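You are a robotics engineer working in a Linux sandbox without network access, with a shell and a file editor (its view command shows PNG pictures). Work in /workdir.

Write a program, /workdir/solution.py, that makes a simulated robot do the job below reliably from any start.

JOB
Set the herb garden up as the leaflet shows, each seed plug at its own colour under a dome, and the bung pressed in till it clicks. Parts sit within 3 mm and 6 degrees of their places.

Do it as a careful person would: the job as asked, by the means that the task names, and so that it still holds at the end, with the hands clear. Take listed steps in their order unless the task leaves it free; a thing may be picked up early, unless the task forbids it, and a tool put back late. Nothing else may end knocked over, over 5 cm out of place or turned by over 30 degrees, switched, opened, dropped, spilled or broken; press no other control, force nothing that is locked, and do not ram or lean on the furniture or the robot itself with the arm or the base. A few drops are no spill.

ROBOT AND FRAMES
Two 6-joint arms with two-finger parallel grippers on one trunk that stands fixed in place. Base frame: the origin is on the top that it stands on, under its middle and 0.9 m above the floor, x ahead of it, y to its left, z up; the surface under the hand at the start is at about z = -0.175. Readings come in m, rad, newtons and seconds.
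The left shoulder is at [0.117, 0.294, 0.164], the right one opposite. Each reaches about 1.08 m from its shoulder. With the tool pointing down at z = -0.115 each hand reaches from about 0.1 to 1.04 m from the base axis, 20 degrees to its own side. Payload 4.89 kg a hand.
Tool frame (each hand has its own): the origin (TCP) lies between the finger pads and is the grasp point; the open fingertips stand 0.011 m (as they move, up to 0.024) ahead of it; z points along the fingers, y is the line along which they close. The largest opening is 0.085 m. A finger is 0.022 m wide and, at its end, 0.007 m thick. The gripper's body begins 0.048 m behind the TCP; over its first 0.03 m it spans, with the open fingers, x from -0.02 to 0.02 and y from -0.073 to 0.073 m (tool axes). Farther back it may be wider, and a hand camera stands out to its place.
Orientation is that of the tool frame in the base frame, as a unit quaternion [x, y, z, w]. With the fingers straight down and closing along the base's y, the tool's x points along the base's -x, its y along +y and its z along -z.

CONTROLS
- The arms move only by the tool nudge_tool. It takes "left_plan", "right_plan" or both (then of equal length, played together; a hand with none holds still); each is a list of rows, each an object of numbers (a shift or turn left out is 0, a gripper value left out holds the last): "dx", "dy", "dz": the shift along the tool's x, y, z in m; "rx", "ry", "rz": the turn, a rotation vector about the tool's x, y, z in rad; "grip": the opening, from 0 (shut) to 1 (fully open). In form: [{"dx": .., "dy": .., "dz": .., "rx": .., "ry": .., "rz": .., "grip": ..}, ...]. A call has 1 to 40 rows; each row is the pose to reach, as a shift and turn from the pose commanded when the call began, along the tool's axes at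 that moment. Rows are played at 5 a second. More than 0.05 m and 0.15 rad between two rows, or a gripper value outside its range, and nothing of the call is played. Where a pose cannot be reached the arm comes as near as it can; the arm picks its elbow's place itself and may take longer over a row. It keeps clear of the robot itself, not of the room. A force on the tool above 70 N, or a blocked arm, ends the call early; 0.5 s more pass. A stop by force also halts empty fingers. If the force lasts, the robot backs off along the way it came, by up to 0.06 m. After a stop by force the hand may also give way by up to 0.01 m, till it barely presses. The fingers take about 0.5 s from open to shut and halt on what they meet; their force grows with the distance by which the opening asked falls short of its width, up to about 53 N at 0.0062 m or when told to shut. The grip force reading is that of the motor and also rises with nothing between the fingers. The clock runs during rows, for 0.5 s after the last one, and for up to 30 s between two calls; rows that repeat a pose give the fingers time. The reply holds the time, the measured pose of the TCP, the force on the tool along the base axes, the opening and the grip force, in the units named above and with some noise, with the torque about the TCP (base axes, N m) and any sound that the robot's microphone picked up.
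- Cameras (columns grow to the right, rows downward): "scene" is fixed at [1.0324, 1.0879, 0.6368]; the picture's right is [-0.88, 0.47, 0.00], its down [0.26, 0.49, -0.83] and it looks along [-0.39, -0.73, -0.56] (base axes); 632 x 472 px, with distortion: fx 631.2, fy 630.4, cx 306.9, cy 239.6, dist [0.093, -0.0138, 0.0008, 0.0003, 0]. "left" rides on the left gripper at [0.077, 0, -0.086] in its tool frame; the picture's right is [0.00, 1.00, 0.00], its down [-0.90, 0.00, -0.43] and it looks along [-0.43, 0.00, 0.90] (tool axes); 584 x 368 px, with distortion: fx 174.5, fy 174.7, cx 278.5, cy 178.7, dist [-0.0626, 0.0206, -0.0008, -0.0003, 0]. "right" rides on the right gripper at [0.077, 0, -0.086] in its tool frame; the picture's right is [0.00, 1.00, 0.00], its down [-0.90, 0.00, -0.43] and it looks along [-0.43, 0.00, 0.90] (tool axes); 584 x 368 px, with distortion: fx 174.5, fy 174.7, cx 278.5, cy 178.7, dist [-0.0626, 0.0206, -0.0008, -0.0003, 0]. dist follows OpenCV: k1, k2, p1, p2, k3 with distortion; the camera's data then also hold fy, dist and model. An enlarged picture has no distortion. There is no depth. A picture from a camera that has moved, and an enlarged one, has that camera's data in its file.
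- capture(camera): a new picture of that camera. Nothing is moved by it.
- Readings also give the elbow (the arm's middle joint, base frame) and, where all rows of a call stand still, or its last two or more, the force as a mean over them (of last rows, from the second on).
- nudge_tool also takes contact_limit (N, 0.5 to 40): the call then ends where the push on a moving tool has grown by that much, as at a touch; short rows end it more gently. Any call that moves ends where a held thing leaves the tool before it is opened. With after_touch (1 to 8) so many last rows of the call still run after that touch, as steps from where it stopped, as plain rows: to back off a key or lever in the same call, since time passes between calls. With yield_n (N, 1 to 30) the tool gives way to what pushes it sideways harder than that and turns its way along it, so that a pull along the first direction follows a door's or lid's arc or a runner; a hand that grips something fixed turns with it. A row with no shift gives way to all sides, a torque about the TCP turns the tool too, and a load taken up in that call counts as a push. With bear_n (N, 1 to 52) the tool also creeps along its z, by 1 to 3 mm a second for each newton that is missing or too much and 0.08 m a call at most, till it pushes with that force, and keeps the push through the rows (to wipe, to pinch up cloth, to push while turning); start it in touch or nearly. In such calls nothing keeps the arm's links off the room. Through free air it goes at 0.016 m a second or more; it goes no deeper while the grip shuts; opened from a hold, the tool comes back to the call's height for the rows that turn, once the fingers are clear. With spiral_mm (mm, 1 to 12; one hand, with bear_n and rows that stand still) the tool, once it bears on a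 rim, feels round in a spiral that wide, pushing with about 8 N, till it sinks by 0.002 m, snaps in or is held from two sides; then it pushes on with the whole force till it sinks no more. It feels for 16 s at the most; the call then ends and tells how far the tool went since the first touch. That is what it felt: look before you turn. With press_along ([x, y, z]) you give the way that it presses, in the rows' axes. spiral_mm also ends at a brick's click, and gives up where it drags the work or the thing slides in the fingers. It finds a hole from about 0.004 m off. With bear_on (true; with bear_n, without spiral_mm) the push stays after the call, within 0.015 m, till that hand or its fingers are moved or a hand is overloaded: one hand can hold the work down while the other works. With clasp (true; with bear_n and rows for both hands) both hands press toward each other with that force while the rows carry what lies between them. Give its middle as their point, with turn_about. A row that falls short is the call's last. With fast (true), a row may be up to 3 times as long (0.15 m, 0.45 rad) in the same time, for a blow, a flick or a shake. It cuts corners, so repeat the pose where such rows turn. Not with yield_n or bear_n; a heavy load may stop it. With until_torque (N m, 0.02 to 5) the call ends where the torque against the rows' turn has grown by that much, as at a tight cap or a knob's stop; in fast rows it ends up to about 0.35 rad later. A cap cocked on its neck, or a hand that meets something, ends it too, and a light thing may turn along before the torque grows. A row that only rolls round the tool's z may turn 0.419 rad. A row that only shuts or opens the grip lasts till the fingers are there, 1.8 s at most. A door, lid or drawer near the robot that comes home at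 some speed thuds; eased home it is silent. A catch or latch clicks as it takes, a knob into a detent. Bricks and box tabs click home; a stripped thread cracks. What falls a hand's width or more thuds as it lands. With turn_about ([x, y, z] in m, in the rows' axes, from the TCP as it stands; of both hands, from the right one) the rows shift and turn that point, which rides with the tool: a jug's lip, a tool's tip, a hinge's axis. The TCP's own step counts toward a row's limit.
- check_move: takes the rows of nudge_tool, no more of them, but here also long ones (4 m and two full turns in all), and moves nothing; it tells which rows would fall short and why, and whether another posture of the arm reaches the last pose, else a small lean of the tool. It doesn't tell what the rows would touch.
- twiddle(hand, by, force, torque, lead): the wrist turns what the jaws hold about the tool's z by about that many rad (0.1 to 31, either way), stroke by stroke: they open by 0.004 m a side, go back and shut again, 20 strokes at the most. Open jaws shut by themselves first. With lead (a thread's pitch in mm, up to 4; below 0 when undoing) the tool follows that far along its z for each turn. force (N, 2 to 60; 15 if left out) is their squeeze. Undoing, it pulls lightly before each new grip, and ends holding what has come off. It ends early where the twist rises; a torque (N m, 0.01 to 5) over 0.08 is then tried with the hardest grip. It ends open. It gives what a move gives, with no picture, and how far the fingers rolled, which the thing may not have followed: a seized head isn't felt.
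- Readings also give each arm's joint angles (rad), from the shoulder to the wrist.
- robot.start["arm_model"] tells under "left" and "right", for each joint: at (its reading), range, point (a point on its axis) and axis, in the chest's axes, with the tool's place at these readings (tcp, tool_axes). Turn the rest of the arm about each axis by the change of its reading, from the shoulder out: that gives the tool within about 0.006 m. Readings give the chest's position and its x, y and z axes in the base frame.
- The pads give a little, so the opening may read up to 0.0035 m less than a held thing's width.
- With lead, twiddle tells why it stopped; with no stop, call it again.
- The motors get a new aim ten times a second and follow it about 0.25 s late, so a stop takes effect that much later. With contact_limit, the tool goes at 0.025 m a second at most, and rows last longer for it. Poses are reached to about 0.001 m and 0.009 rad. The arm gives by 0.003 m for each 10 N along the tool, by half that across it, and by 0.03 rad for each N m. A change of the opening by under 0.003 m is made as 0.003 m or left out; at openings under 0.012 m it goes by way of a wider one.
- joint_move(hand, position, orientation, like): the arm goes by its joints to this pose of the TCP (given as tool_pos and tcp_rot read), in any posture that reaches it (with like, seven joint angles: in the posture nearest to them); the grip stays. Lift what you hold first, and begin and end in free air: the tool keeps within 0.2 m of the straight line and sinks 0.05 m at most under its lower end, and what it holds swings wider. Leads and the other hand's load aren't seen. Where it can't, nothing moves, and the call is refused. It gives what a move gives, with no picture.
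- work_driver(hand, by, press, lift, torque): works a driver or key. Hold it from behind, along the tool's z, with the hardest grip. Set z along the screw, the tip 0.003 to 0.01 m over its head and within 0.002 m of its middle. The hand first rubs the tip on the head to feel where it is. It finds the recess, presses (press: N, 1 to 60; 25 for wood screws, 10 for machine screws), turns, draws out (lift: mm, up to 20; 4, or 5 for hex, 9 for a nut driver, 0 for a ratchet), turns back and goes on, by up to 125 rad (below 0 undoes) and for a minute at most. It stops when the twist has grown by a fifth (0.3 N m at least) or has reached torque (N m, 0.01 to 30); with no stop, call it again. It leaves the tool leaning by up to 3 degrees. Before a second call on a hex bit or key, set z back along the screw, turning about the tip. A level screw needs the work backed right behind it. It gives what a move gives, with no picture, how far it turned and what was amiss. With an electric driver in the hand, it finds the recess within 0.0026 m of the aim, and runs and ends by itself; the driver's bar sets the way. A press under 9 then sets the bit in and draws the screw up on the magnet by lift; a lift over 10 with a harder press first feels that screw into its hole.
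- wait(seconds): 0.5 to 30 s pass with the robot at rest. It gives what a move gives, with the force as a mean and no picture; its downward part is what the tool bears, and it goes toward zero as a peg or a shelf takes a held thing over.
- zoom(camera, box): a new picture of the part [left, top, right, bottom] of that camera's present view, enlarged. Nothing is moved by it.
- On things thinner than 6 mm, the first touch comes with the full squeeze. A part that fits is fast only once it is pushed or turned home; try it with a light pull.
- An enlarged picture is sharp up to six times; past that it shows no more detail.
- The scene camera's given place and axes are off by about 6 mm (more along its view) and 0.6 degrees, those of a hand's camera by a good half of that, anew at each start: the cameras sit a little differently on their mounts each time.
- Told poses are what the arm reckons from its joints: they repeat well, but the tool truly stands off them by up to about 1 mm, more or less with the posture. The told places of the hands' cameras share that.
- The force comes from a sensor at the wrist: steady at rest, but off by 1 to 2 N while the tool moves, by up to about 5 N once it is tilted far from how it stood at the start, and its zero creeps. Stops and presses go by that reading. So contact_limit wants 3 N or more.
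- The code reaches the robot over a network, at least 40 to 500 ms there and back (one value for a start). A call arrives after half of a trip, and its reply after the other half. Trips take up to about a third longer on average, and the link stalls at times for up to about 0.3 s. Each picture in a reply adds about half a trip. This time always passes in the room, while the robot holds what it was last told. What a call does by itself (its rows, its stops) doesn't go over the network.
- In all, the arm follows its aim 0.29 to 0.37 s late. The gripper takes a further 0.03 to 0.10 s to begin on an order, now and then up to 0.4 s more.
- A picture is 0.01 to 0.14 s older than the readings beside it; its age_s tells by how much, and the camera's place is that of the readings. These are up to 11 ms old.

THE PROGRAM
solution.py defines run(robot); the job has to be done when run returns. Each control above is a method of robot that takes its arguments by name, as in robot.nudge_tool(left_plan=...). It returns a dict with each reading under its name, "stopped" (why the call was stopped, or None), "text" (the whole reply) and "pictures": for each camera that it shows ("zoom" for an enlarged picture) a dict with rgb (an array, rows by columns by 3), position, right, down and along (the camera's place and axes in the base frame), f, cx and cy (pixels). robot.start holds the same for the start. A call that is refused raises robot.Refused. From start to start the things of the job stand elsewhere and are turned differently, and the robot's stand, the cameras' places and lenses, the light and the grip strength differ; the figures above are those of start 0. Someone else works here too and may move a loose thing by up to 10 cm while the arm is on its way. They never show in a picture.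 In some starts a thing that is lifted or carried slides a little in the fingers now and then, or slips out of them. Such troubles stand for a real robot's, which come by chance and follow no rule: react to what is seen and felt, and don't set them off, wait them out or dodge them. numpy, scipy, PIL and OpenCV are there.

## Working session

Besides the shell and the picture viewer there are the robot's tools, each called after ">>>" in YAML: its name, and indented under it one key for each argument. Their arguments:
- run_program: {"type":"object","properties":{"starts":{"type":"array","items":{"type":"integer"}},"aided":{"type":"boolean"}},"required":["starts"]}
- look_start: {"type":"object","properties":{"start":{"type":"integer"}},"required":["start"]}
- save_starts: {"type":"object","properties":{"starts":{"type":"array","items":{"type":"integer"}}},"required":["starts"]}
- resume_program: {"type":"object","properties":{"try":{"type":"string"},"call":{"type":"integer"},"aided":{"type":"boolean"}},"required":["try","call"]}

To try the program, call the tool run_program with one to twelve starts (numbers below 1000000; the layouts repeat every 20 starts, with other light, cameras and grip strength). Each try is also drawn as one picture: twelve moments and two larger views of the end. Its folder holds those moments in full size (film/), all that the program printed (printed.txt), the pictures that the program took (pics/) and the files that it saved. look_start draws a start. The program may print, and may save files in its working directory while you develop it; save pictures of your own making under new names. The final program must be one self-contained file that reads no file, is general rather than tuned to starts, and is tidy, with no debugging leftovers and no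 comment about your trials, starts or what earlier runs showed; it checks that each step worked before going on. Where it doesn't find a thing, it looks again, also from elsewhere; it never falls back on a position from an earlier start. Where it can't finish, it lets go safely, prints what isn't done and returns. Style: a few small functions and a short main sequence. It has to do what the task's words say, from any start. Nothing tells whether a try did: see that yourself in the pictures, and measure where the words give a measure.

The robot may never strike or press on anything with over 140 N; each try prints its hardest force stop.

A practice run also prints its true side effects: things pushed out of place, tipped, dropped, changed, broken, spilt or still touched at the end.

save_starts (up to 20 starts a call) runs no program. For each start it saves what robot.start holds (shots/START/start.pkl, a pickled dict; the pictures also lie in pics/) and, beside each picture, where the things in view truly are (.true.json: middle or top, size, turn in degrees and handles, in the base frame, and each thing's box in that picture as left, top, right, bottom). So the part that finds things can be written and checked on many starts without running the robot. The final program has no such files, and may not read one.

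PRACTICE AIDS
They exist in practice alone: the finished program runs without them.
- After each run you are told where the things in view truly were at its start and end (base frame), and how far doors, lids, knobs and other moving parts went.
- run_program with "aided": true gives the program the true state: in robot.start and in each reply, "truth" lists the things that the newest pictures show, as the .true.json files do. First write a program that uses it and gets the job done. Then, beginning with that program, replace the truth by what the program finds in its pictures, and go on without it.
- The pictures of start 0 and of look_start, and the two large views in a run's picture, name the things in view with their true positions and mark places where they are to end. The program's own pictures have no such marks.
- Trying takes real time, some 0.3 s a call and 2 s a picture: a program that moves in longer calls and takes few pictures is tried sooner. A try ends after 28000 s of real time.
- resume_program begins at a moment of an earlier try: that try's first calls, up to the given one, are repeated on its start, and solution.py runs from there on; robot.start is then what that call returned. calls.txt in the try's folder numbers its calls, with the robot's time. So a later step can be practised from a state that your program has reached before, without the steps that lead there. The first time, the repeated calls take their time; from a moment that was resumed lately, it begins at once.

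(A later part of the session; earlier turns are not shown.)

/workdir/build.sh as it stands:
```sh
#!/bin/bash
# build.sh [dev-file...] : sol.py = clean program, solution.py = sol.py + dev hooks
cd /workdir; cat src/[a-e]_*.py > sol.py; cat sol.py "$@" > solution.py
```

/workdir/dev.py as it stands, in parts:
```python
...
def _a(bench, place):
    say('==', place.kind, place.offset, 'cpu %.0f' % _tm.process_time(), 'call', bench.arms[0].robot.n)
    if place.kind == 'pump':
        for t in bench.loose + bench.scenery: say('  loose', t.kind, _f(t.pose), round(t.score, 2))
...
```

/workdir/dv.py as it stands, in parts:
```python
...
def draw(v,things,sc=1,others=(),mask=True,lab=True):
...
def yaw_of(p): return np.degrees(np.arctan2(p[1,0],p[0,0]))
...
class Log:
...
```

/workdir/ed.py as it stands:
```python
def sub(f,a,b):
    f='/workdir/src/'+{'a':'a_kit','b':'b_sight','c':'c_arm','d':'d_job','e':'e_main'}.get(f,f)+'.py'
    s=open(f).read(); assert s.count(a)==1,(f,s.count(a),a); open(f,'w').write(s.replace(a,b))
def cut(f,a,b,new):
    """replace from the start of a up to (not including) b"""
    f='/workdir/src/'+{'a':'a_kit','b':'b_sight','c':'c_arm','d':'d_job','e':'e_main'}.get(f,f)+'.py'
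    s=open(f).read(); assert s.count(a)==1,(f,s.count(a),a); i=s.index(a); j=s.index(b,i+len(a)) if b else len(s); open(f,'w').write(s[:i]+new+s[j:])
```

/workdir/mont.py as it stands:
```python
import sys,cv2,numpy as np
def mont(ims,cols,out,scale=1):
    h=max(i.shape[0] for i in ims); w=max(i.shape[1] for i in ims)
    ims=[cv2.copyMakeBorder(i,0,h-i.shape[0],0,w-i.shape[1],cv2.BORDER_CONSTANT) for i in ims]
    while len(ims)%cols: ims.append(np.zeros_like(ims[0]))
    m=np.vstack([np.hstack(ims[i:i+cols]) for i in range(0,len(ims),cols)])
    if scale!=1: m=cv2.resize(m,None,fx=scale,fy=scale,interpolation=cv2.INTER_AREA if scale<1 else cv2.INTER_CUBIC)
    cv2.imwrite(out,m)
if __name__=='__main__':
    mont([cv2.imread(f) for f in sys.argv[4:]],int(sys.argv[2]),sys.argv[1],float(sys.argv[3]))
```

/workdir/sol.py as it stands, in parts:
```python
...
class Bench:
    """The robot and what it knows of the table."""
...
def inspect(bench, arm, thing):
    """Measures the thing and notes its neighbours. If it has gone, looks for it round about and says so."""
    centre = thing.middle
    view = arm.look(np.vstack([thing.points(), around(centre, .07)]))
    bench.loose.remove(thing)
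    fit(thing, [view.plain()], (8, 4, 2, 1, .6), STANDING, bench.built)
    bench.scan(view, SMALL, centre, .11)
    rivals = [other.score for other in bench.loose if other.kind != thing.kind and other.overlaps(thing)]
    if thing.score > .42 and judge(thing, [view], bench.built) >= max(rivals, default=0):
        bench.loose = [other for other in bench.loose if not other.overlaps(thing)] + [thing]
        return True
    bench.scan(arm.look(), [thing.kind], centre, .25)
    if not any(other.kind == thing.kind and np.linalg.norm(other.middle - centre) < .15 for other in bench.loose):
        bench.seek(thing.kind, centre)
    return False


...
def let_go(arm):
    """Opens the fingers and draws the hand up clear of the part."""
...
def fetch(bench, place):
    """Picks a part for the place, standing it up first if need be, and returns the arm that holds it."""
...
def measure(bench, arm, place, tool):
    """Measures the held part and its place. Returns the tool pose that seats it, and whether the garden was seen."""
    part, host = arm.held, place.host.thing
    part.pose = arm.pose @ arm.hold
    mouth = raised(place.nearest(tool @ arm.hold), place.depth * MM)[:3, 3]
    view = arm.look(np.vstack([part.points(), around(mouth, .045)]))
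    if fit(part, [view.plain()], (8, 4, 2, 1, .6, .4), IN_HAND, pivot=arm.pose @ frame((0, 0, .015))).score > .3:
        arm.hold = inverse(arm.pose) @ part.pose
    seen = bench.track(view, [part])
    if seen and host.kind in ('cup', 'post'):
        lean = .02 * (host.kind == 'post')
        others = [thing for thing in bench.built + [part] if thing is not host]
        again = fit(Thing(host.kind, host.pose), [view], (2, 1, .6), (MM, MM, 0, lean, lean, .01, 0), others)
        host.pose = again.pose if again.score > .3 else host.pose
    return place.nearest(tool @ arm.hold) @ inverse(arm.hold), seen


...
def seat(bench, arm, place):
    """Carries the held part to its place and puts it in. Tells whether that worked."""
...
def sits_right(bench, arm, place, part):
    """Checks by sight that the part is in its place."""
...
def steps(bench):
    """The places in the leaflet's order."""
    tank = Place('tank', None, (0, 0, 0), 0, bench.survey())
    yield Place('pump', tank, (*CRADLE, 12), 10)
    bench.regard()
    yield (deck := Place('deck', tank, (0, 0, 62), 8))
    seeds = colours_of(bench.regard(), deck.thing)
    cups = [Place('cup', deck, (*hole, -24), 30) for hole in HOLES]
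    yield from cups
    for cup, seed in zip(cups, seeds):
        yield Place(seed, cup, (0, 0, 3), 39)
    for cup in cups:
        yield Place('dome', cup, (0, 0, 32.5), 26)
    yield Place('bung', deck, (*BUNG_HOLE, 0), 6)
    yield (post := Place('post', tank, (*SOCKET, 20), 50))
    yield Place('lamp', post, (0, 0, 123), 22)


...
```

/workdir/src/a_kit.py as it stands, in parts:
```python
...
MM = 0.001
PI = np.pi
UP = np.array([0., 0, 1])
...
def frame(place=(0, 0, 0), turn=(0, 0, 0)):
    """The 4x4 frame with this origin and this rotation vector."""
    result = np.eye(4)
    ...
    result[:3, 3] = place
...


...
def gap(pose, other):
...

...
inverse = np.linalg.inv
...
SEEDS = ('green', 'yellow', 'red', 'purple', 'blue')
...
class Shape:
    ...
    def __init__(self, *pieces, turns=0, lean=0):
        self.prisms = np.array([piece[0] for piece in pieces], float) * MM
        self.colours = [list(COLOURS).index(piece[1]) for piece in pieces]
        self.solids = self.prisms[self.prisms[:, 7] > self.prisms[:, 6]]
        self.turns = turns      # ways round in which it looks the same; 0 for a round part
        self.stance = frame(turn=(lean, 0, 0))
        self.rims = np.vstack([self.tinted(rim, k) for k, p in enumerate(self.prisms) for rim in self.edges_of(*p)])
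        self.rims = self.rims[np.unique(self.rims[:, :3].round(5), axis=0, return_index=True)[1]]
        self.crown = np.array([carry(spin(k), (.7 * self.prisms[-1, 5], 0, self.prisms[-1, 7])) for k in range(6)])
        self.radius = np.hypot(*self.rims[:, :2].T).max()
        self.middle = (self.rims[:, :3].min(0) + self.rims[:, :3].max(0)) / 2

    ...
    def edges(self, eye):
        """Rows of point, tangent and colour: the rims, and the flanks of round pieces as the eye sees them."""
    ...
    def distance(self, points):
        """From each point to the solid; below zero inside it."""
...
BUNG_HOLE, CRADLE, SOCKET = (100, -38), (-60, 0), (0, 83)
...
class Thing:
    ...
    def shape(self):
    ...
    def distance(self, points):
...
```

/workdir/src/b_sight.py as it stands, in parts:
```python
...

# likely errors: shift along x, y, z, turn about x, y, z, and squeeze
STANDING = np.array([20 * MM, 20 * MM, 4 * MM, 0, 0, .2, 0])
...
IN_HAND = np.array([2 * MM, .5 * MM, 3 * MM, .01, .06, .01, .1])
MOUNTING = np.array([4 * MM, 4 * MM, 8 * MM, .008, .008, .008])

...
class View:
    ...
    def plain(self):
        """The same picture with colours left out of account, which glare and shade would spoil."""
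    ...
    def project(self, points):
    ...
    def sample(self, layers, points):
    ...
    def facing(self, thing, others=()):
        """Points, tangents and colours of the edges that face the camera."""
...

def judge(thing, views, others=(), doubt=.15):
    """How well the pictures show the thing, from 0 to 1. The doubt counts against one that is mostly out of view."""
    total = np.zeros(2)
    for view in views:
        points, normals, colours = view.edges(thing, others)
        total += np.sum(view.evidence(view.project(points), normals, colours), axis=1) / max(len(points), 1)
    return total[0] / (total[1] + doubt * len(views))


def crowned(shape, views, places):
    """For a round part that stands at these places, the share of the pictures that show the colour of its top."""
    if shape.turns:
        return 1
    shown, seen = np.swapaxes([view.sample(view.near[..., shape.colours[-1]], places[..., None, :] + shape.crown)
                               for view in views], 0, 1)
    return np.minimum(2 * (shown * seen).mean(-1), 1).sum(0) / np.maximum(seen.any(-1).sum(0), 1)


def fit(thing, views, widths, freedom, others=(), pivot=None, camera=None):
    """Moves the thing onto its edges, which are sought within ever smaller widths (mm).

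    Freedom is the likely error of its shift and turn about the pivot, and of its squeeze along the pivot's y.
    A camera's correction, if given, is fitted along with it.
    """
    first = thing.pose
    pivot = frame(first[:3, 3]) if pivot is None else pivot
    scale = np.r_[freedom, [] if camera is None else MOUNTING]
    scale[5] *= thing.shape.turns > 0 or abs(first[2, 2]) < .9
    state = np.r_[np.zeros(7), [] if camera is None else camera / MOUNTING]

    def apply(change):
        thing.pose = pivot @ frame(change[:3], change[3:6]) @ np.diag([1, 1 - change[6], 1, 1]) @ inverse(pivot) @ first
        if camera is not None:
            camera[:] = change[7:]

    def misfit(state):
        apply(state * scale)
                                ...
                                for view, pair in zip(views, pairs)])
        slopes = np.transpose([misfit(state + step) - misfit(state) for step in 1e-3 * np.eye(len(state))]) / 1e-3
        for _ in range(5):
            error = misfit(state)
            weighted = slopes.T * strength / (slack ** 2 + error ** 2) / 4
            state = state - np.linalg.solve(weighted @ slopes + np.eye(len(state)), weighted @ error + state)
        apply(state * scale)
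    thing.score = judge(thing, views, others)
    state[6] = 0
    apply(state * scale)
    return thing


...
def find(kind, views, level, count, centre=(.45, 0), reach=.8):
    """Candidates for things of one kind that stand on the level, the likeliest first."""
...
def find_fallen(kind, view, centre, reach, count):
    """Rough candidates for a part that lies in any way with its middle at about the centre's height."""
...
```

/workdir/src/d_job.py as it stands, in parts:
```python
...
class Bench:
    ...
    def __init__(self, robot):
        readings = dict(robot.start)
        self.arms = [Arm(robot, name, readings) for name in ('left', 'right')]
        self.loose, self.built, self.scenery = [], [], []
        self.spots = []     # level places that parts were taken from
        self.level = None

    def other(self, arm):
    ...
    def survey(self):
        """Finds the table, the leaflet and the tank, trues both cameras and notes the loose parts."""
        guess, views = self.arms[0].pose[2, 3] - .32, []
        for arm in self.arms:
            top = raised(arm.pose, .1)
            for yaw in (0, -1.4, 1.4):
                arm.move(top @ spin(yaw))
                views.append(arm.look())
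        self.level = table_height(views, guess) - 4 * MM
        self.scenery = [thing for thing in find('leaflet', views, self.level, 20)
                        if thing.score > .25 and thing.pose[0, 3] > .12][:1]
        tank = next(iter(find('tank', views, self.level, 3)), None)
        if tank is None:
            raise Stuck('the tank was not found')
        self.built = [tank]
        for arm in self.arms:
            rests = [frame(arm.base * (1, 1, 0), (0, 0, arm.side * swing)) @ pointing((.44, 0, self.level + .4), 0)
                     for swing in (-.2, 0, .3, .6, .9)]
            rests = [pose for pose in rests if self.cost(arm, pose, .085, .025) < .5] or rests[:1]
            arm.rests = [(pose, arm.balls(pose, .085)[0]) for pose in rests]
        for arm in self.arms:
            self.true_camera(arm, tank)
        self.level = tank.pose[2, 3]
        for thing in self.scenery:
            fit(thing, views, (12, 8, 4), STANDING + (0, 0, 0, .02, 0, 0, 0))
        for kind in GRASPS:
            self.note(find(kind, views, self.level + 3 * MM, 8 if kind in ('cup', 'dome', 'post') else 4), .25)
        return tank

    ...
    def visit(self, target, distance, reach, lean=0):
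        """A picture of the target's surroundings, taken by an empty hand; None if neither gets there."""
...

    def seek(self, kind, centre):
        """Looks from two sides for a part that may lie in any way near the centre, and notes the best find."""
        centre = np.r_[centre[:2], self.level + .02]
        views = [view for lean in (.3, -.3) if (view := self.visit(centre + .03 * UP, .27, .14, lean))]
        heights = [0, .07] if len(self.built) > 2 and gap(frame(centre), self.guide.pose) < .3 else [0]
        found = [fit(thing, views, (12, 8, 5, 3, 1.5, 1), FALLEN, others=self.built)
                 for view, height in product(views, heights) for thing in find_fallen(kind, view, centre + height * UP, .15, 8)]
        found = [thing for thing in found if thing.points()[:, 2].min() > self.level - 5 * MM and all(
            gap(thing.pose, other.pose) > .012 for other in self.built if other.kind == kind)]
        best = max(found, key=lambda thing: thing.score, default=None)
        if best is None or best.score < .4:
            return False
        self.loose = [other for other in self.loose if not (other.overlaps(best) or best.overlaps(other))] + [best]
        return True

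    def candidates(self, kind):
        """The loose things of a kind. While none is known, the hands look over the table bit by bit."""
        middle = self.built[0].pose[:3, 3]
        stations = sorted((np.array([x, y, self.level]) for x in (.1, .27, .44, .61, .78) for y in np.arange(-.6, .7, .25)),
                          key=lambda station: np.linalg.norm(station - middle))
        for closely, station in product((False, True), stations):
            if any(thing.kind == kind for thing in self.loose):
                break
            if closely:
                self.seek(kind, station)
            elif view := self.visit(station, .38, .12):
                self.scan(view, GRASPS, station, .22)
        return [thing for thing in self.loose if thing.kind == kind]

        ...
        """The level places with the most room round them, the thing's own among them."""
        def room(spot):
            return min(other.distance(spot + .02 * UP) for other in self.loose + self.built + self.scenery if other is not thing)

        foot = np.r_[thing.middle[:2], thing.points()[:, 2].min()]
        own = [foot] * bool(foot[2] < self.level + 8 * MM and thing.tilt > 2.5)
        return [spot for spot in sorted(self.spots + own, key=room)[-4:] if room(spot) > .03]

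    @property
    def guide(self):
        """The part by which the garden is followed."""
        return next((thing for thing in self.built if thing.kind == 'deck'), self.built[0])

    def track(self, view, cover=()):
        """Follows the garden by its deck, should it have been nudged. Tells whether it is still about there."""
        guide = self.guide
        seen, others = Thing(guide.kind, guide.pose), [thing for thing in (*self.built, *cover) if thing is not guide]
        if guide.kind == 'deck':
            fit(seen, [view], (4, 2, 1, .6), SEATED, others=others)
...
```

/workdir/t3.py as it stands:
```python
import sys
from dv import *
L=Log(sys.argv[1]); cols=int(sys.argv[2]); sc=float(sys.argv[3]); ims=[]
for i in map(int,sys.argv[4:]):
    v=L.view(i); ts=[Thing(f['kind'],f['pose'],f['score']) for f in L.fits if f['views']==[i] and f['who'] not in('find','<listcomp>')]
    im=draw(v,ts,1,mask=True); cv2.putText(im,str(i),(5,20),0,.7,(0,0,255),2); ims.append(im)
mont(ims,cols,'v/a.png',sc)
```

View /workdir/v/a.png

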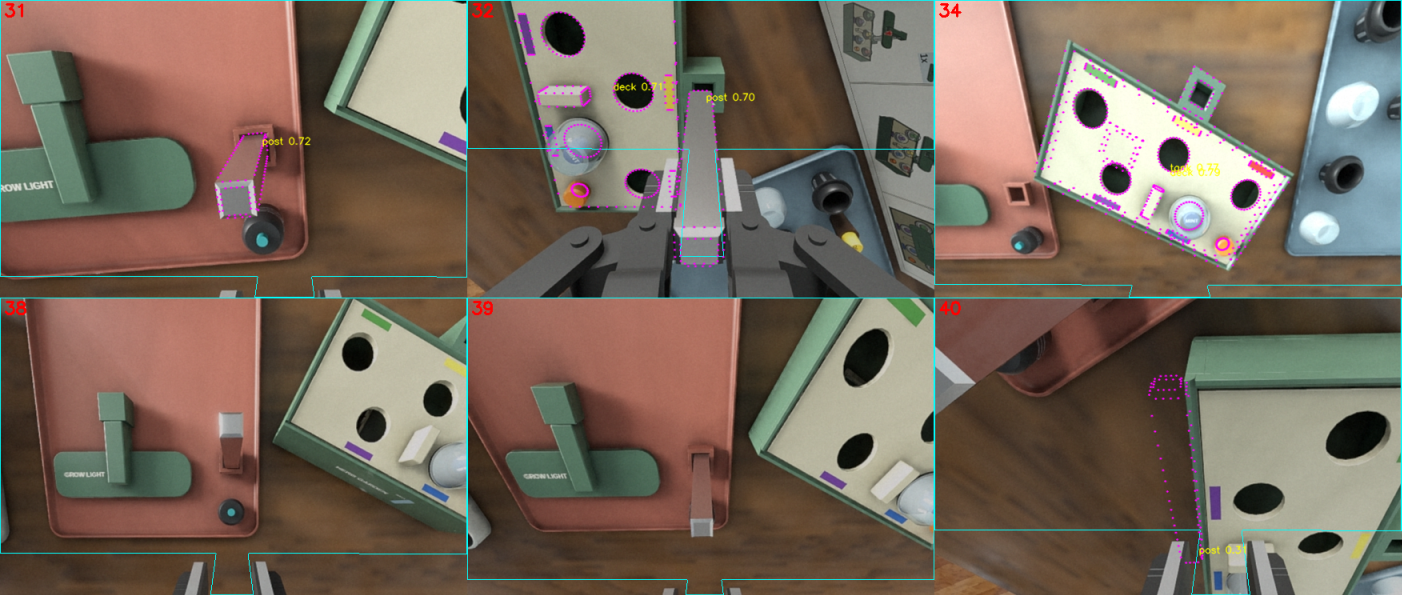

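```bash
cd /workdir && python3 - <<'E'
from ed import *
cut('b','# likely errors:','MOUNTING =','''# likely errors: shift along x, y, z, turn about x, y, z, size, and squeeze along y
STANDING = np.array([20 * MM, 20 * MM, 3 * MM, 0, 0, .2, 0, 0])
LOOSE = np.array([20 * MM, 20 * MM, 3 * MM, 0, 0, .2, .02, 0])
FALLEN = np.array([20 * MM, 20 * MM, 20 * MM, .3, .3, .3, 0, 0])
SEATED = np.array([4 * MM, 4 * MM, 0, 0, 0, .02, 0, 0])
PLACED = np.array([2 * MM, 2 * MM, 2 * MM, .03, .03, .03, .01, 0])
IN_HAND = np.array([1.5 * MM, .5 * MM, 3 * MM, .01, .06, .01, .03, .1])
''')
sub('b',"""    Freedom is the likely error of its shift and turn about the pivot, and of its squeeze along the pivot's y.
    A camera's correction, if given, is fitted along with it.""","""    Freedom holds its likely errors about the pivot. A camera's correction, if given, is fitted along with it.""")
sub('b',"np.r_[np.zeros(7), [] if","np.r_[np.zeros(8), [] if")
sub('b',"""        thing.pose = pivot @ frame(change[:3], change[3:6]) @ np.diag([1, 1 - change[6], 1, 1]) @ inverse(pivot) @ first
""","""        size = np.diag(1 + change[6] * np.array([1, 1, 1, 0]) - (0, change[7], 0, 0))
        thing.pose = pivot @ frame(change[:3], change[3:6]) @ size @ inverse(pivot) @ first
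""")
sub('b',"camera[:] = change[7:]","camera[:] = change[8:]")
sub('b',"    state[6] = 0\n","    state[6:8] = 0\n")
sub('d',"STANDING + (0, 0, 0, .02, 0, 0, 0))","STANDING + (0, 0, 0, .02, 0, 0, 0, 0))")
sub('e',"(MM, MM, 0, lean, lean, .01, 0), others)","(MM, MM, 0, lean, lean, .01, 0, 0), others)")
sub('e',"(8, 4, 2, 1, .6), STANDING, bench.built)","(8, 4, 2, 1, .6), LOOSE, bench.built)")
sub('e',"(*SOCKET, 20), 50))","(*SOCKET, 45), 25))")
sub('b','''    @property
    def pose(self):
        return self.told @''','''    def without(self, things):
        """The same picture with the edges of these things struck out."""
        struck = np.zeros(self.clear.shape, np.uint8)
        for thing in things:
            points, tangents, _ = self.facing(thing, [other for other in things if other is not thing])
            ends = self.project(points[:, None] + tangents[:, None] * np.array([[-1], [1]]) * thing.shape.pitch)
            cv2.polylines(struck, np.int32(np.clip(ends, -1e4, 1e4).round()), False, 1, 4)
        view = copy(self)
        view.near = self.near * (1 - struck)[..., None]
        return view

    @property
    def pose(self):
        return self.told @''')
sub('a',"""        self.middle = (self""","""        self.pitch = np.clip(self.radius / 12, 2 * MM, 10 * MM)
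        self.middle = (self""")
cut('b','def judge(','def crowned','''def judge(thing, views, others=(), doubt=.15):
    """How well the pictures show the thing, from 0 to 1. The doubt counts against one that is mostly out of view."""
    total = np.zeros(2)
    for view in views:
        points, normals, colours = view.edges(thing, others)
        count = max(len(points), .3 * len(thing.shape.rims))
        total += np.sum(view.evidence(view.project(points), normals, colours), axis=1) / count
    return total[0] / (total[1] + doubt * len(views))


def all_round(thing, view, others):
    """Like judge for one picture, but with edges of every direction counting alike."""
    points, normals, colours = view.edges(thing, others)
    evidence, seen = view.evidence(view.project(points), normals, colours)
    weights = seen / (((normals[:, None] / normals[seen]) ** 2).real > .7).sum(1).clip(4)
    return weights @ evidence / (weights.sum() + .1) * min(seen.sum() / (.2 * len(thing.shape.rims)), 1)


''')
cut('d','    def seek(','    def candidates','''    def is_possible(self, thing):
        """Whether the thing rests on something and runs into nothing."""
        points = thing.points()
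        foot = points[:, 2].min() - self.level
        gaps = {other: other.distance(points) for other in self.built + self.loose + self.scenery}
        hollow = ('deck', 'cup') if thing.kind in SEEDS else ('deck',)
        return (foot > -5 * MM and (foot < 17 * MM or min(map(min, gaps.values())) < 4 * MM)
                and all(np.mean(gaps[other] < -2 * MM) < .1 for other in gaps if other.kind not in hollow))

    def recheck(self, views, centre):
        """Follows the loose things round the centre; those that are gone are noted as missing."""
        for thing in [thing for thing in self.loose if np.linalg.norm(thing.middle - centre) < .16]:
            others = [other for other in self.built + self.loose if other is not thing]
            if any(view.sample(view.clear, thing.points())[1].all() for view in views):
                if fit(thing, [view.plain() for view in views], (8, 4, 2, 1), LOOSE, others).score < .3:
                    self.loose.remove(thing)
                    self.missing.append(thing)

    def seek(self, kind, centre):
        """Looks from two sides for a part that may lie in any way near the centre, and notes the best find."""
        centre = np.r_[centre[:2], self.level + .02]
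        views = [view for lean in (.3, -.3) if (view := self.visit(centre + .03 * UP, .27, .14, lean))]
        if not views:
            return False
        self.recheck(views, centre)
        known = self.built + self.loose
        views = [view.without(known) for view in views]
        heights = [0, .06] if gap(frame(centre), self.guide.pose) < .3 else [0]
        found = find(kind, views, self.level + 3 * MM, 3, centre, .17)
        for view, height in product(views, heights):
            found += [fit(thing, views, (12, 8, 5, 3, 1.5, 1), FALLEN, self.built)
                      for thing in find_fallen(kind, view, centre + height * UP, .15, 6)]
        for thing in found:
            thing.score = np.mean([all_round(thing, view, known) for view in views])
        best = max(filter(self.is_possible, found), key=lambda thing: thing.score, default=None)
        if best is None or best.score < .35:
            return False
        self.loose.append(best)
        return True

''')
sub('d',"""        self.spots = []     # level""","""        self.missing = []   # loose things that are no longer where they were
        self.spots = []     # level""")
E
grep -n "def candidates" -A16 src/d_job.py
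```

```text
179:    def candidates(self, kind):
180-        """The loose things of a kind. While none is known, the hands look over the table bit by bit."""
181-        middle = self.built[0].pose[:3, 3]
182-        stations = sorted((np.array([x, y, self.level]) for x in (.1, .27, .44, .61, .78) for y in np.arange(-.6, .7, .25)),
183-                          key=lambda station: np.linalg.norm(station - middle))
184-        for closely, station in product((False, True), stations):
185-            if any(thing.kind == kind for thing in self.loose):
186-                break
187-            if closely:
188-                self.seek(kind, station)
189-            elif view := self.visit(station, .38, .12):
190-                self.scan(view, GRASPS, station, .22)
191-        return [thing for thing in self.loose if thing.kind == kind]
192-
193-    def is_on_garden(self, thing):
194-        return (abs(carry(inverse(self.built[0].pose), thing.middle)[:2]) < (.14, .08)).all()
195-
```

```bash
cd /workdir && python3 - <<'E'
from ed import *
sub('d','''        middle = self.built[0].pose[:3, 3]
        stations''','''        for thing in [thing for thing in self.missing if thing.kind == kind]:
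            self.missing.remove(thing)
            self.seek(kind, thing.middle)
        middle = self.built[0].pose[:3, 3]
        stations''')
E
cat > short.py <<'E'

_steps = steps
def steps(bench):
    for place in _steps(bench):
        if place.kind in ('deck', 'bung', 'post', 'lamp'): yield place
def _cand(self, kind):
    return [t for t in self.loose if t.kind == kind and t.score > .3]
Bench.candidates = _cand
def assemble(bench, place):
    _a(bench, place)
    arm = fetch(bench, place)
    ok = seat(bench, arm, place)
    part = let_go(arm)
    r = sits_right(bench, arm, place, part)
    place.thing = part; bench.built.append(part)
    if place.kind in ('lamp', 'post'):
        for lean in (.5, -.5): bench.visit(part.middle, .3, .1, lean)
E
./build.sh dev.py short.py && python3 -c "import solution"
```

```text
(no output)
```

>>> run_program:
  starts: [2,7]
  aided: true

```text
start 2: the program crashed; ended at 159 s after 53 calls; force stops 0; side effects: none; picture: runs/013_start2/film.png
truly, at the start (base frame, m): herb garden tank middle [0.583, 0.003, -0.14], turned 94.0 degrees; little water pump middle [0.622, -0.181, -0.149], turned 91.0 degrees; planting deck middle [0.422, -0.285, -0.158], turned 91.0 degrees; black net cup middle [0.404, 0.209, -0.15], turned 90.0 degrees; basil seed plug middle [0.478, 0.337, -0.144], turned 90.0 degrees; clear sprouting dome middle [0.404, 0.401, -0.154], turned 90.0 degrees; black net cup middle [0.404, 0.337, -0.15], turned 90.0 degrees; chive seed plug middle [0.784, 0.289, -0.148], turned 100.0 degrees; clear sprouting dome middle [0.478, 0.209, -0.154], turned 90.0 degrees; black net cup middle [0.478, 0.273, -0.15], turned 90.0 degrees; dill seed plug middle [0.404, 0.273, -0.144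], turned 90.0 degrees; clear sprouting dome middle [0.552, 0.337, -0.154], turned 90.0 degrees; black net cup middle [0.478, 0.401, -0.15], turned 90.0 degrees; mint seed plug middle [0.552, 0.273, -0.144], turned 90.0 degrees; clear sprouting dome middle [0.626, 0.209, -0.154], turned 90.0 degrees; black net cup middle [0.552, 0.209, -0.15], turned 90.0 degrees
truly, at the end (base frame, m): herb garden tank middle [0.583, 0.003, -0.14], turned 94.0 degrees; little water pump middle [0.622, -0.181, -0.149], turned 91.0 degrees; planting deck middle [0.43, -0.284, -0.158], turned 91.0 degrees; black net cup middle [0.404, 0.209, -0.15], turned 90.0 degrees; basil seed plug middle [0.478, 0.337, -0.144], turned 90.0 degrees; clear sprouting dome middle [0.404, 0.401, -0.154], turned 90.0 degrees; black net cup middle [0.404, 0.337, -0.15], turned 90.0 degrees; chive seed plug middle [0.784, 0.289, -0.148], turned 100.0 degrees; clear sprouting dome middle [0.478, 0.209, -0.154], turned 90.0 degrees; black net cup middle [0.478, 0.273, -0.15], turned 90.0 degrees; dill seed plug middle [0.404, 0.273, -0.144], turned 90.0 degrees; clear sprouting dome middle [0.552, 0.337, -0.154], turned 90.0 degrees; black net cup middle [0.478, 0.401, -0.15], turned 90.0 degrees; mint seed plug middle [0.552, 0.273, -0.144], turned 90.0 degrees; clear sprouting dome middle [0.626, 0.209, -0.154], turned 90.0 degrees; black net cup middle [0.552, 0.209, -0.15], turned 90.0 degrees
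real 225 s cpu 67 s
Traceback (most recent call last):
  File "solution.py", line 1386, in run
    _run(_Spy(robot))
    ~~~~^^^^^^^^^^^^^
  File "solution.py", line 1314, in run
    assemble(bench, place)
    ~~~~~~~~^^^^^^^^^^^^^^
  File "solution.py", line 1402, in assemble
    ok = seat(bench, arm, place)
  File "solution.py", line 1235, in seat
    if cost > 6 or not bench.travel(arm, raised(tool, height)):
                       ~~~~~~~~~~~~^^^^^^^^^^^^^^^^^^^^^^^^^^^
  File "solution.py", line 772, in travel
    return arm.follow(poses, opening) and gap(arm.pose, goal) < 6 * MM
           ~~~~~~~~~~^^^^^^^^^^^^^^^^
  File "solution.py", line 669, in follow
    if self.nudge(rows, **options)['stopped'] or gap(self.pose, part[-1]) > 15 * MM:
       ~~~~~~~~~~^^^^^^^^^^^^^^^^^
  File "solution.py", line 657, in nudge
    raise Slipped(carry(self.pose, middle), carry(before, middle))
<run_path>.Slipped: (array([ 0.42221658, -0.28480988, -0.03018473]), array([ 0.42258923, -0.28481225, -0.15870833]))

start 7: the program ran to its end; ended at 300 s after 111 calls; force stops 0; side effects: none; picture: runs/013_start7/film.png
truly, at the start (base frame, m): herb garden tank middle [0.591, -0.074, -0.14], turned -179.0 degrees; little water pump middle [0.626, -0.259, -0.149], turned 91.0 degrees; planting deck middle [0.425, -0.362, -0.158], turned 91.0 degrees; black net cup middle [0.404, 0.159, -0.15], turned 90.0 degrees; basil seed plug middle [0.478, 0.287, -0.144], turned 90.0 degrees; clear sprouting dome middle [0.404, 0.351, -0.154], turned 90.0 degrees; black net cup middle [0.404, 0.287, -0.15], turned 90.0 degrees; chive seed plug middle [0.786, 0.233, -0.148], turned -89.0 degrees; clear sprouting dome middle [0.478, 0.159, -0.154], turned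 90.0 degrees; black net cup middle [0.478, 0.223, -0.15], turned 90.0 degrees; dill seed plug middle [0.404, 0.223, -0.144], turned 90.0 degrees; clear sprouting dome middle [0.552, 0.287, -0.154], turned 90.0 degrees; black net cup middle [0.478, 0.351, -0.15], turned 90.0 degrees; mint seed plug middle [0.552, 0.223, -0.144], turned 90.0 degrees; clear sprouting dome middle [0.626, 0.159, -0.154], turned 90.0 degrees; black net cup middle [0.552, 0.159, -0.15], turned 90.0 degrees
truly, at the end (base frame, m): herb garden tank middle [0.591, -0.076, -0.14], turned -179.0 degrees; little water pump middle [0.626, -0.259, -0.149], turned 91.0 degrees; planting deck middle [0.591, -0.058, -0.1], turned -179.0 degrees; black net cup middle [0.404, 0.159, -0.15], turned 90.0 degrees; basil seed plug middle [0.478, 0.287, -0.144], turned 90.0 degrees; clear sprouting dome middle [0.404, 0.351, -0.154], turned 90.0 degrees; black net cup middle [0.404, 0.287, -0.15], turned 90.0 degrees; chive seed plug middle [0.786, 0.233, -0.148], turned -89.0 degrees; clear sprouting dome middle [0.478, 0.159, -0.154], turned 90.0 degrees; black net cup middle [0.478, 0.223, -0.15], turned 90.0 degrees; dill seed plug middle [0.404, 0.223, -0.144], turned 90.0 degrees; clear sprouting dome middle [0.552, 0.287, -0.154], turned 90.0 degrees; black net cup middle [0.478, 0.351, -0.15], turned 90.0 degrees; mint seed plug middle [0.552, 0.223, -0.144], turned 90.0 degrees; clear sprouting dome middle [0.626, 0.159, -0.154], turned 90.0 degrees; black net cup middle [0.552, 0.159, -0.15], turned 90.0 degrees
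Not done: no lamp was found
real 443 s cpu 72 s
```

```bash
cd /workdir && sed -n '/== deck/,$p' runs/013_start2/dev.txt | cut -c1-330 | head -8; sed -n '/== bung/,$p' runs/013_start7/dev.txt | cut -c1-210; cat > t11.py <<'E'
from dv import *
import sys
for run in sys.argv[1:]:
    L=Log(run); print(run,[(f['kind'],round(f['score'],2),(f['pose'][:3,3]*1000).round().tolist(),round(yaw_of(f['pose']))) for f in L.fits if f['who']=='find' and f['kind'] in('lamp','post') and len(f['views'])==6])
E
python3 t11.py 013_start7 013_start2 012_start0 012_start4 010_start3 010_start5; python3 t3.py 013_start7 3 0.8 3 4 5 $(python3 -c "
from dv import *
n=len(Log('013_start7').V); print(n-3,n-2,n-1)")
```

```text
== deck (0, 0, 62) cpu 67 call 43
  plan cost 0.11 right (421.2 -285.3 -171.9) y91 t0.0 tool [450.2 -284.8 -138.4] y1 l0 of 1 
  fit inspect deck [15] (422.6 -285.2 -171.5) y91 t0.0 s0.81 moved [1.3 0.1 0.5] [0.0 0.0 0.0] 
  #51 t155 right contact_limit=4 [452.0 -284.3 -137.2] F [0.0 -0.2 0.6] open 20.9 0.0  
  #52 t157 right  [452.0 -284.4 -137.4] F [-0.6 -0.1 4.4] open 12.1 37.1  
  #53 t159 right  [451.5 -284.5 -8.7] F [-0.3 0.1 -0.1] open 4.8 0.0 the held thing left the tool 
Traceback (most recent call last):
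  File "solution.py", line 1386, in run
== bung (100, -38, 0) cpu 70 call 66
  plan cost 0.08 right (734.7 -335.4 -171.9) y0 t0.0 tool [734.7 -335.4 -134.8] y-0 l0 of 1 
  fit inspect bung [19] (737.9 -335.4 -172.6) y0 t0.0 s0.81 moved [3.1 -0.0 -0.7] [0.0 0.0 0.0] 
  #73 t211 right contact_limit=4 [737.8 -335.3 -135.6] F [-0.1 0.6 0.4] open 31.2 0.0  
  #74 t214 right  [737.8 -335.5 -135.9] F [0.0 0.3 0.4] open 22.0 52.9  
  fit measure bung [20] (491.9 -20.9 -81.5) y1 t1.8 s0.63 moved [0.8 -0.1 -0.8] [-0.0 -1.8 -0.0] 
  fit track deck [20] (590.8 -57.2 -112.0) y-179 t0.0 s0.51/0.77 moved [-0.1 0.3 0.0] [0.0 0.0 0.1] 
  #81 t228 right contact_limit=5 [490.9 -21.0 -68.5] F [-0.5 0.4 -0.6] open 22.0 52.9 touch 
  #82 t236 right bear_n=10 spiral_mm=3 [490.9 -23.8 -70.1] F [-1.2 -1.1 2.0] open 22.0 53.3 it sank and bears again, or is held from two sides !! {'the right tool went since the first touch': [0.0001, -0.003, -
  #83 t239 right bear_n=20 [491.9 -22.7 -70.4] F [-4.1 -5.6 19.0] open 22.0 52.6  
  #84 t243 right bear_n=35 [493.2 -22.6 -72.2] F [-4.6 -7.2 34.9] open 22.0 52.7  
  #85 t246 right bear_n=50 [493.2 -22.4 -72.5] F [-9.0 -9.2 49.9] open 21.6 53.6  
  eased bung True off [2.7 -1.7 1.9]
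  #86 t248 right  [493.1 -22.4 -72.5] F [0.2 0.3 0.2] open 31.2 0.0  
  fit track deck [21] (590.8 -57.9 -112.0) y-179 t0.0 s0.57/0.75 moved [0.0 -0.7 0.0] [0.0 0.0 0.4] 
  fit sits_right bung [21] (492.1 -22.1 -109.8) y1 t1.1 s0.59 moved [2.1 0.1 2.2] [-0.9 0.6 -0.0] 
  fit sits_right bung [21] (492.7 -22.0 -112.0) y1 t0.0 s0.54 moved [0.6 0.1 0.0] [0.0 0.0 -0.0] 
  sits bung True in tank (97.1 -37.8 62.0) y180 t0.0
== post (0, 83, 45) cpu 71 call 89
  plan cost 0.05 right (562.8 -261.1 -171.7) y0 t0.0 tool [562.8 -261.1 -47.3] y0 l0 of 1 
  fit inspect post [22] (563.8 -259.7 -171.2) y1 t0.0 s0.74 moved [1.0 1.4 0.5] [0.0 0.0 0.1] 
  #96 t269 right contact_limit=4 [564.2 -260.0 -46.1] F [-0.4 0.0 0.4] open 25.2 0.1  
  #97 t271 right  [564.2 -260.0 -46.1] F [-0.5 0.2 0.8] open 16.0 32.8  
  fit measure post [23] (593.6 -140.1 -77.7) y1 t0.6 s0.61 moved [0.8 -0.2 1.1] [-0.1 -0.2 -0.0] 
  fit track deck [23] (590.9 -58.3 -112.0) y-179 t0.0 s0.70/0.84 moved [0.1 -0.4 0.0] [0.0 0.0 -0.2] 
  #103 t285 right contact_limit=5 [592.8 -141.0 -5.2] F [0.0 -0.2 0.6] open 16.0 32.4 touch 
  eased post True off [0.4 -0.3 -0.3]
  #104 t286 right  [592.7 -140.9 -5.3] F [0.1 0.1 0.0] open 24.8 0.1  
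  fit track deck [24] (590.6 -58.1 -112.0) y-179 t0.0 s0.65/0.84 moved [-0.3 0.2 0.0] [0.0 0.0 0.1] 
  fit sits_right post [24] (592.3 -141.0 -128.5) y1 t0.2 s0.73 moved [-0.0 -0.4 0.4] [-0.1 -0.2 -0.1] 
  fit sits_right post [24] (592.3 -141.0 -129.0) y1 t0.0 s0.74 moved [-0.1 0.0 0.0] [0.0 0.0 -0.1] 
  sits post True in tank (0.1 83.4 45.0) y180 t0.0
== lamp (0, 0, 123) cpu 73 call 111
013_start7 [('post', np.float64(0.53), [563.0, -261.0, -172.0], -2), ('post', np.float64(0.53), [563.0, -261.0, -172.0], 88), ('post', np.float64(0.55), [563.0, -261.0, -172.0], 0), ('post', np.float64(0.27), [255.0, 236.0, -171.0], 3), ('lamp', np.float64(0.22), [507.0, -396.0, -171.0], 90)]
013_start2 [('post', np.float64(0.37), [558.0, -184.0, -172.0], -5), ('post', np.float64(0.36), [558.0, -183.0, -172.0], 2), ('post', np.float64(0.38), [559.0, -184.0, -173.0], 79), ('post', np.float64(0.25), [558.0, -184.0, -172.0], 25), ('post', np.float64(0.37), [558.0, -184.0, -172.0], 76), ('lamp', np.float64(0.25), [522.0, -2.0, -165.0], 96), ('lamp', np.float64(0.22), [542.0, 70.0, -171.0], 79)]
012_start0 [('post', np.float64(0.39), [575.0, -157.0, -171.0], -2), ('post', np.float64(0.39), [576.0, -156.0, -171.0], 86), ('post', np.float64(0.36), [577.0, -156.0, -173.0], 13), ('post', np.float64(0.3), [257.0, 336.0, -173.0], 4), ('post', np.float64(0.3), [257.0, 336.0, -172.0], 10), ('post', np.float64(0.28), [259.0, 334.0, -171.0], 80), ('post', np.float64(0.21), [257.0, 335.0, -173.0], 24), ('lamp', np.float64(0.27), [520.0, -292.0, -174.0], 90), ('lamp', np.float64(0.26), [617.0, 5.0, -168.0], -117)]
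012_start4 [('post', np.float64(0.51), [557.0, -140.0, -171.0], 0), ('post', np.float64(0.52), [557.0, -140.0, -171.0], 89), ('post', np.float64(0.52), [557.0, -140.0, -171.0], 4), ('post', np.float64(0.24), [256.0, 341.0, -170.0], 73), ('post', np.float64(0.26), [256.0, 340.0, -170.0], 0), ('post', np.float64(0.23), [256.0, 341.0, -171.0], 17), ('post', np.float64(0.22), [256.0, 340.0, -170.0], 63), ('post', np.float64(0.23), [256.0, 341.0, -171.0], 26), ('lamp', np.float64(0.22), [556.0, 35.0, -173.0], 165), ('lamp', np.float64(0.34), [501.0, -277.0, -173.0], 89)]
010_start3 [('post', np.float64(0.38), [565.0, -141.0, -171.0], -2), ('post', np.float64(0.36), [564.0, -140.0, -171.0], 80), ('post', np.float64(0.35), [564.0, -142.0, -172.0], 11), ('post', np.float64(0.26), [254.0, 337.0, -171.0], -1), ('post', np.float64(0.27), [255.0, 338.0, -172.0], 84), ('post', np.float64(0.24), [257.0, 339.0, -170.0], 11), ('post', np.float64(0.32), [563.0, -141.0, -171.0], 74), ('post', np.float64(0.22), [256.0, 337.0, -171.0], 64), ('lamp', np.float64(0.32), [504.0, -274.0, -171.0], 88)]
010_start5 [('post', np.float64(0.45), [554.0, -213.0, -168.0], 2), ('post', np.float64(0.46), [555.0, -213.0, -171.0], 5), ('post', np.float64(0.47), [554.0, -213.0, -172.0], 88), ('post', np.float64(0.29), [553.0, -213.0, -171.0], 26), ('lamp', np.float64(0.26), [504.0, -352.0, -175.0], 91), ('lamp', np.float64(0.2), [600.0, -2.0, -164.0], -11)]
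```

View /workdir/v/a.png

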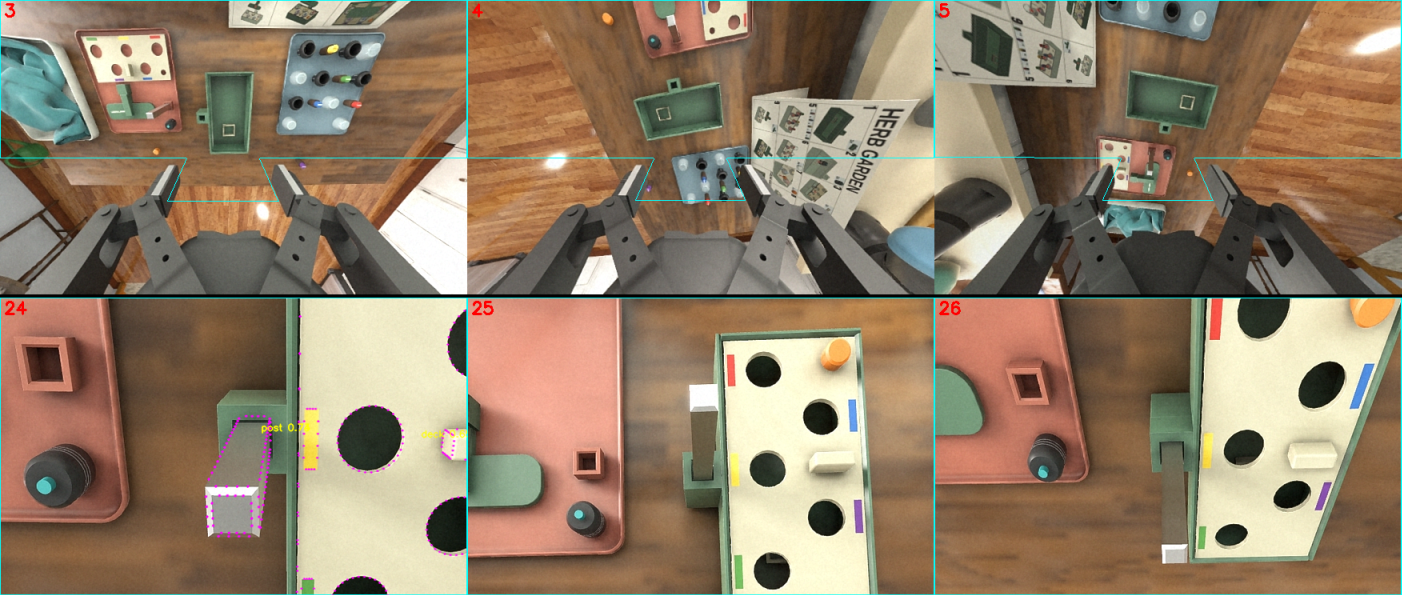

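```bash
cd /workdir && cat >> dv.py <<'E'
def crop(v,things,size=460,k=.7,on=None,show=True):
    U=v.project((on or things[0]).points()); c=(U.min(0)+U.max(0))/2; h=np.ptp(U,axis=0).max()*k
    sc=size/(2*h); im=draw(v,things if show else [],sc,mask=False,lab=False); im=cv2.copyMakeBorder(im,900,900,900,900,0)
    x,y=np.clip((c-h)*sc+900,0,None).astype(int); return im[y:y+size,x:x+size].copy()
E
cat > t12.py <<'E'
from dv import *
L=Log('013_start7'); b=[f for f in L.fits if f['who']=='sits_right' and f['kind']=='bung'][0]; t=Thing('bung',b['first'])
ims=[crop(L.view(i),[t],440,1) for i in (21,25)]
m=[f for f in L.fits if f['who']=='measure' and f['kind']=='bung'][0]; ims.append(crop(L.view(20),[Thing('bung',m['pose'])],440,1.2))
L=Log('012_start0'); t=Thing('lamp',frame((.520,-.292,-.171),(0,0,PI/2)))
ims+=[crop(L.view(i),[t],440,.6) for i in (38,39,31)]
mont(ims,3,'v/a.png',1)
E
python3 t12.py
```

```text
(no output)
```

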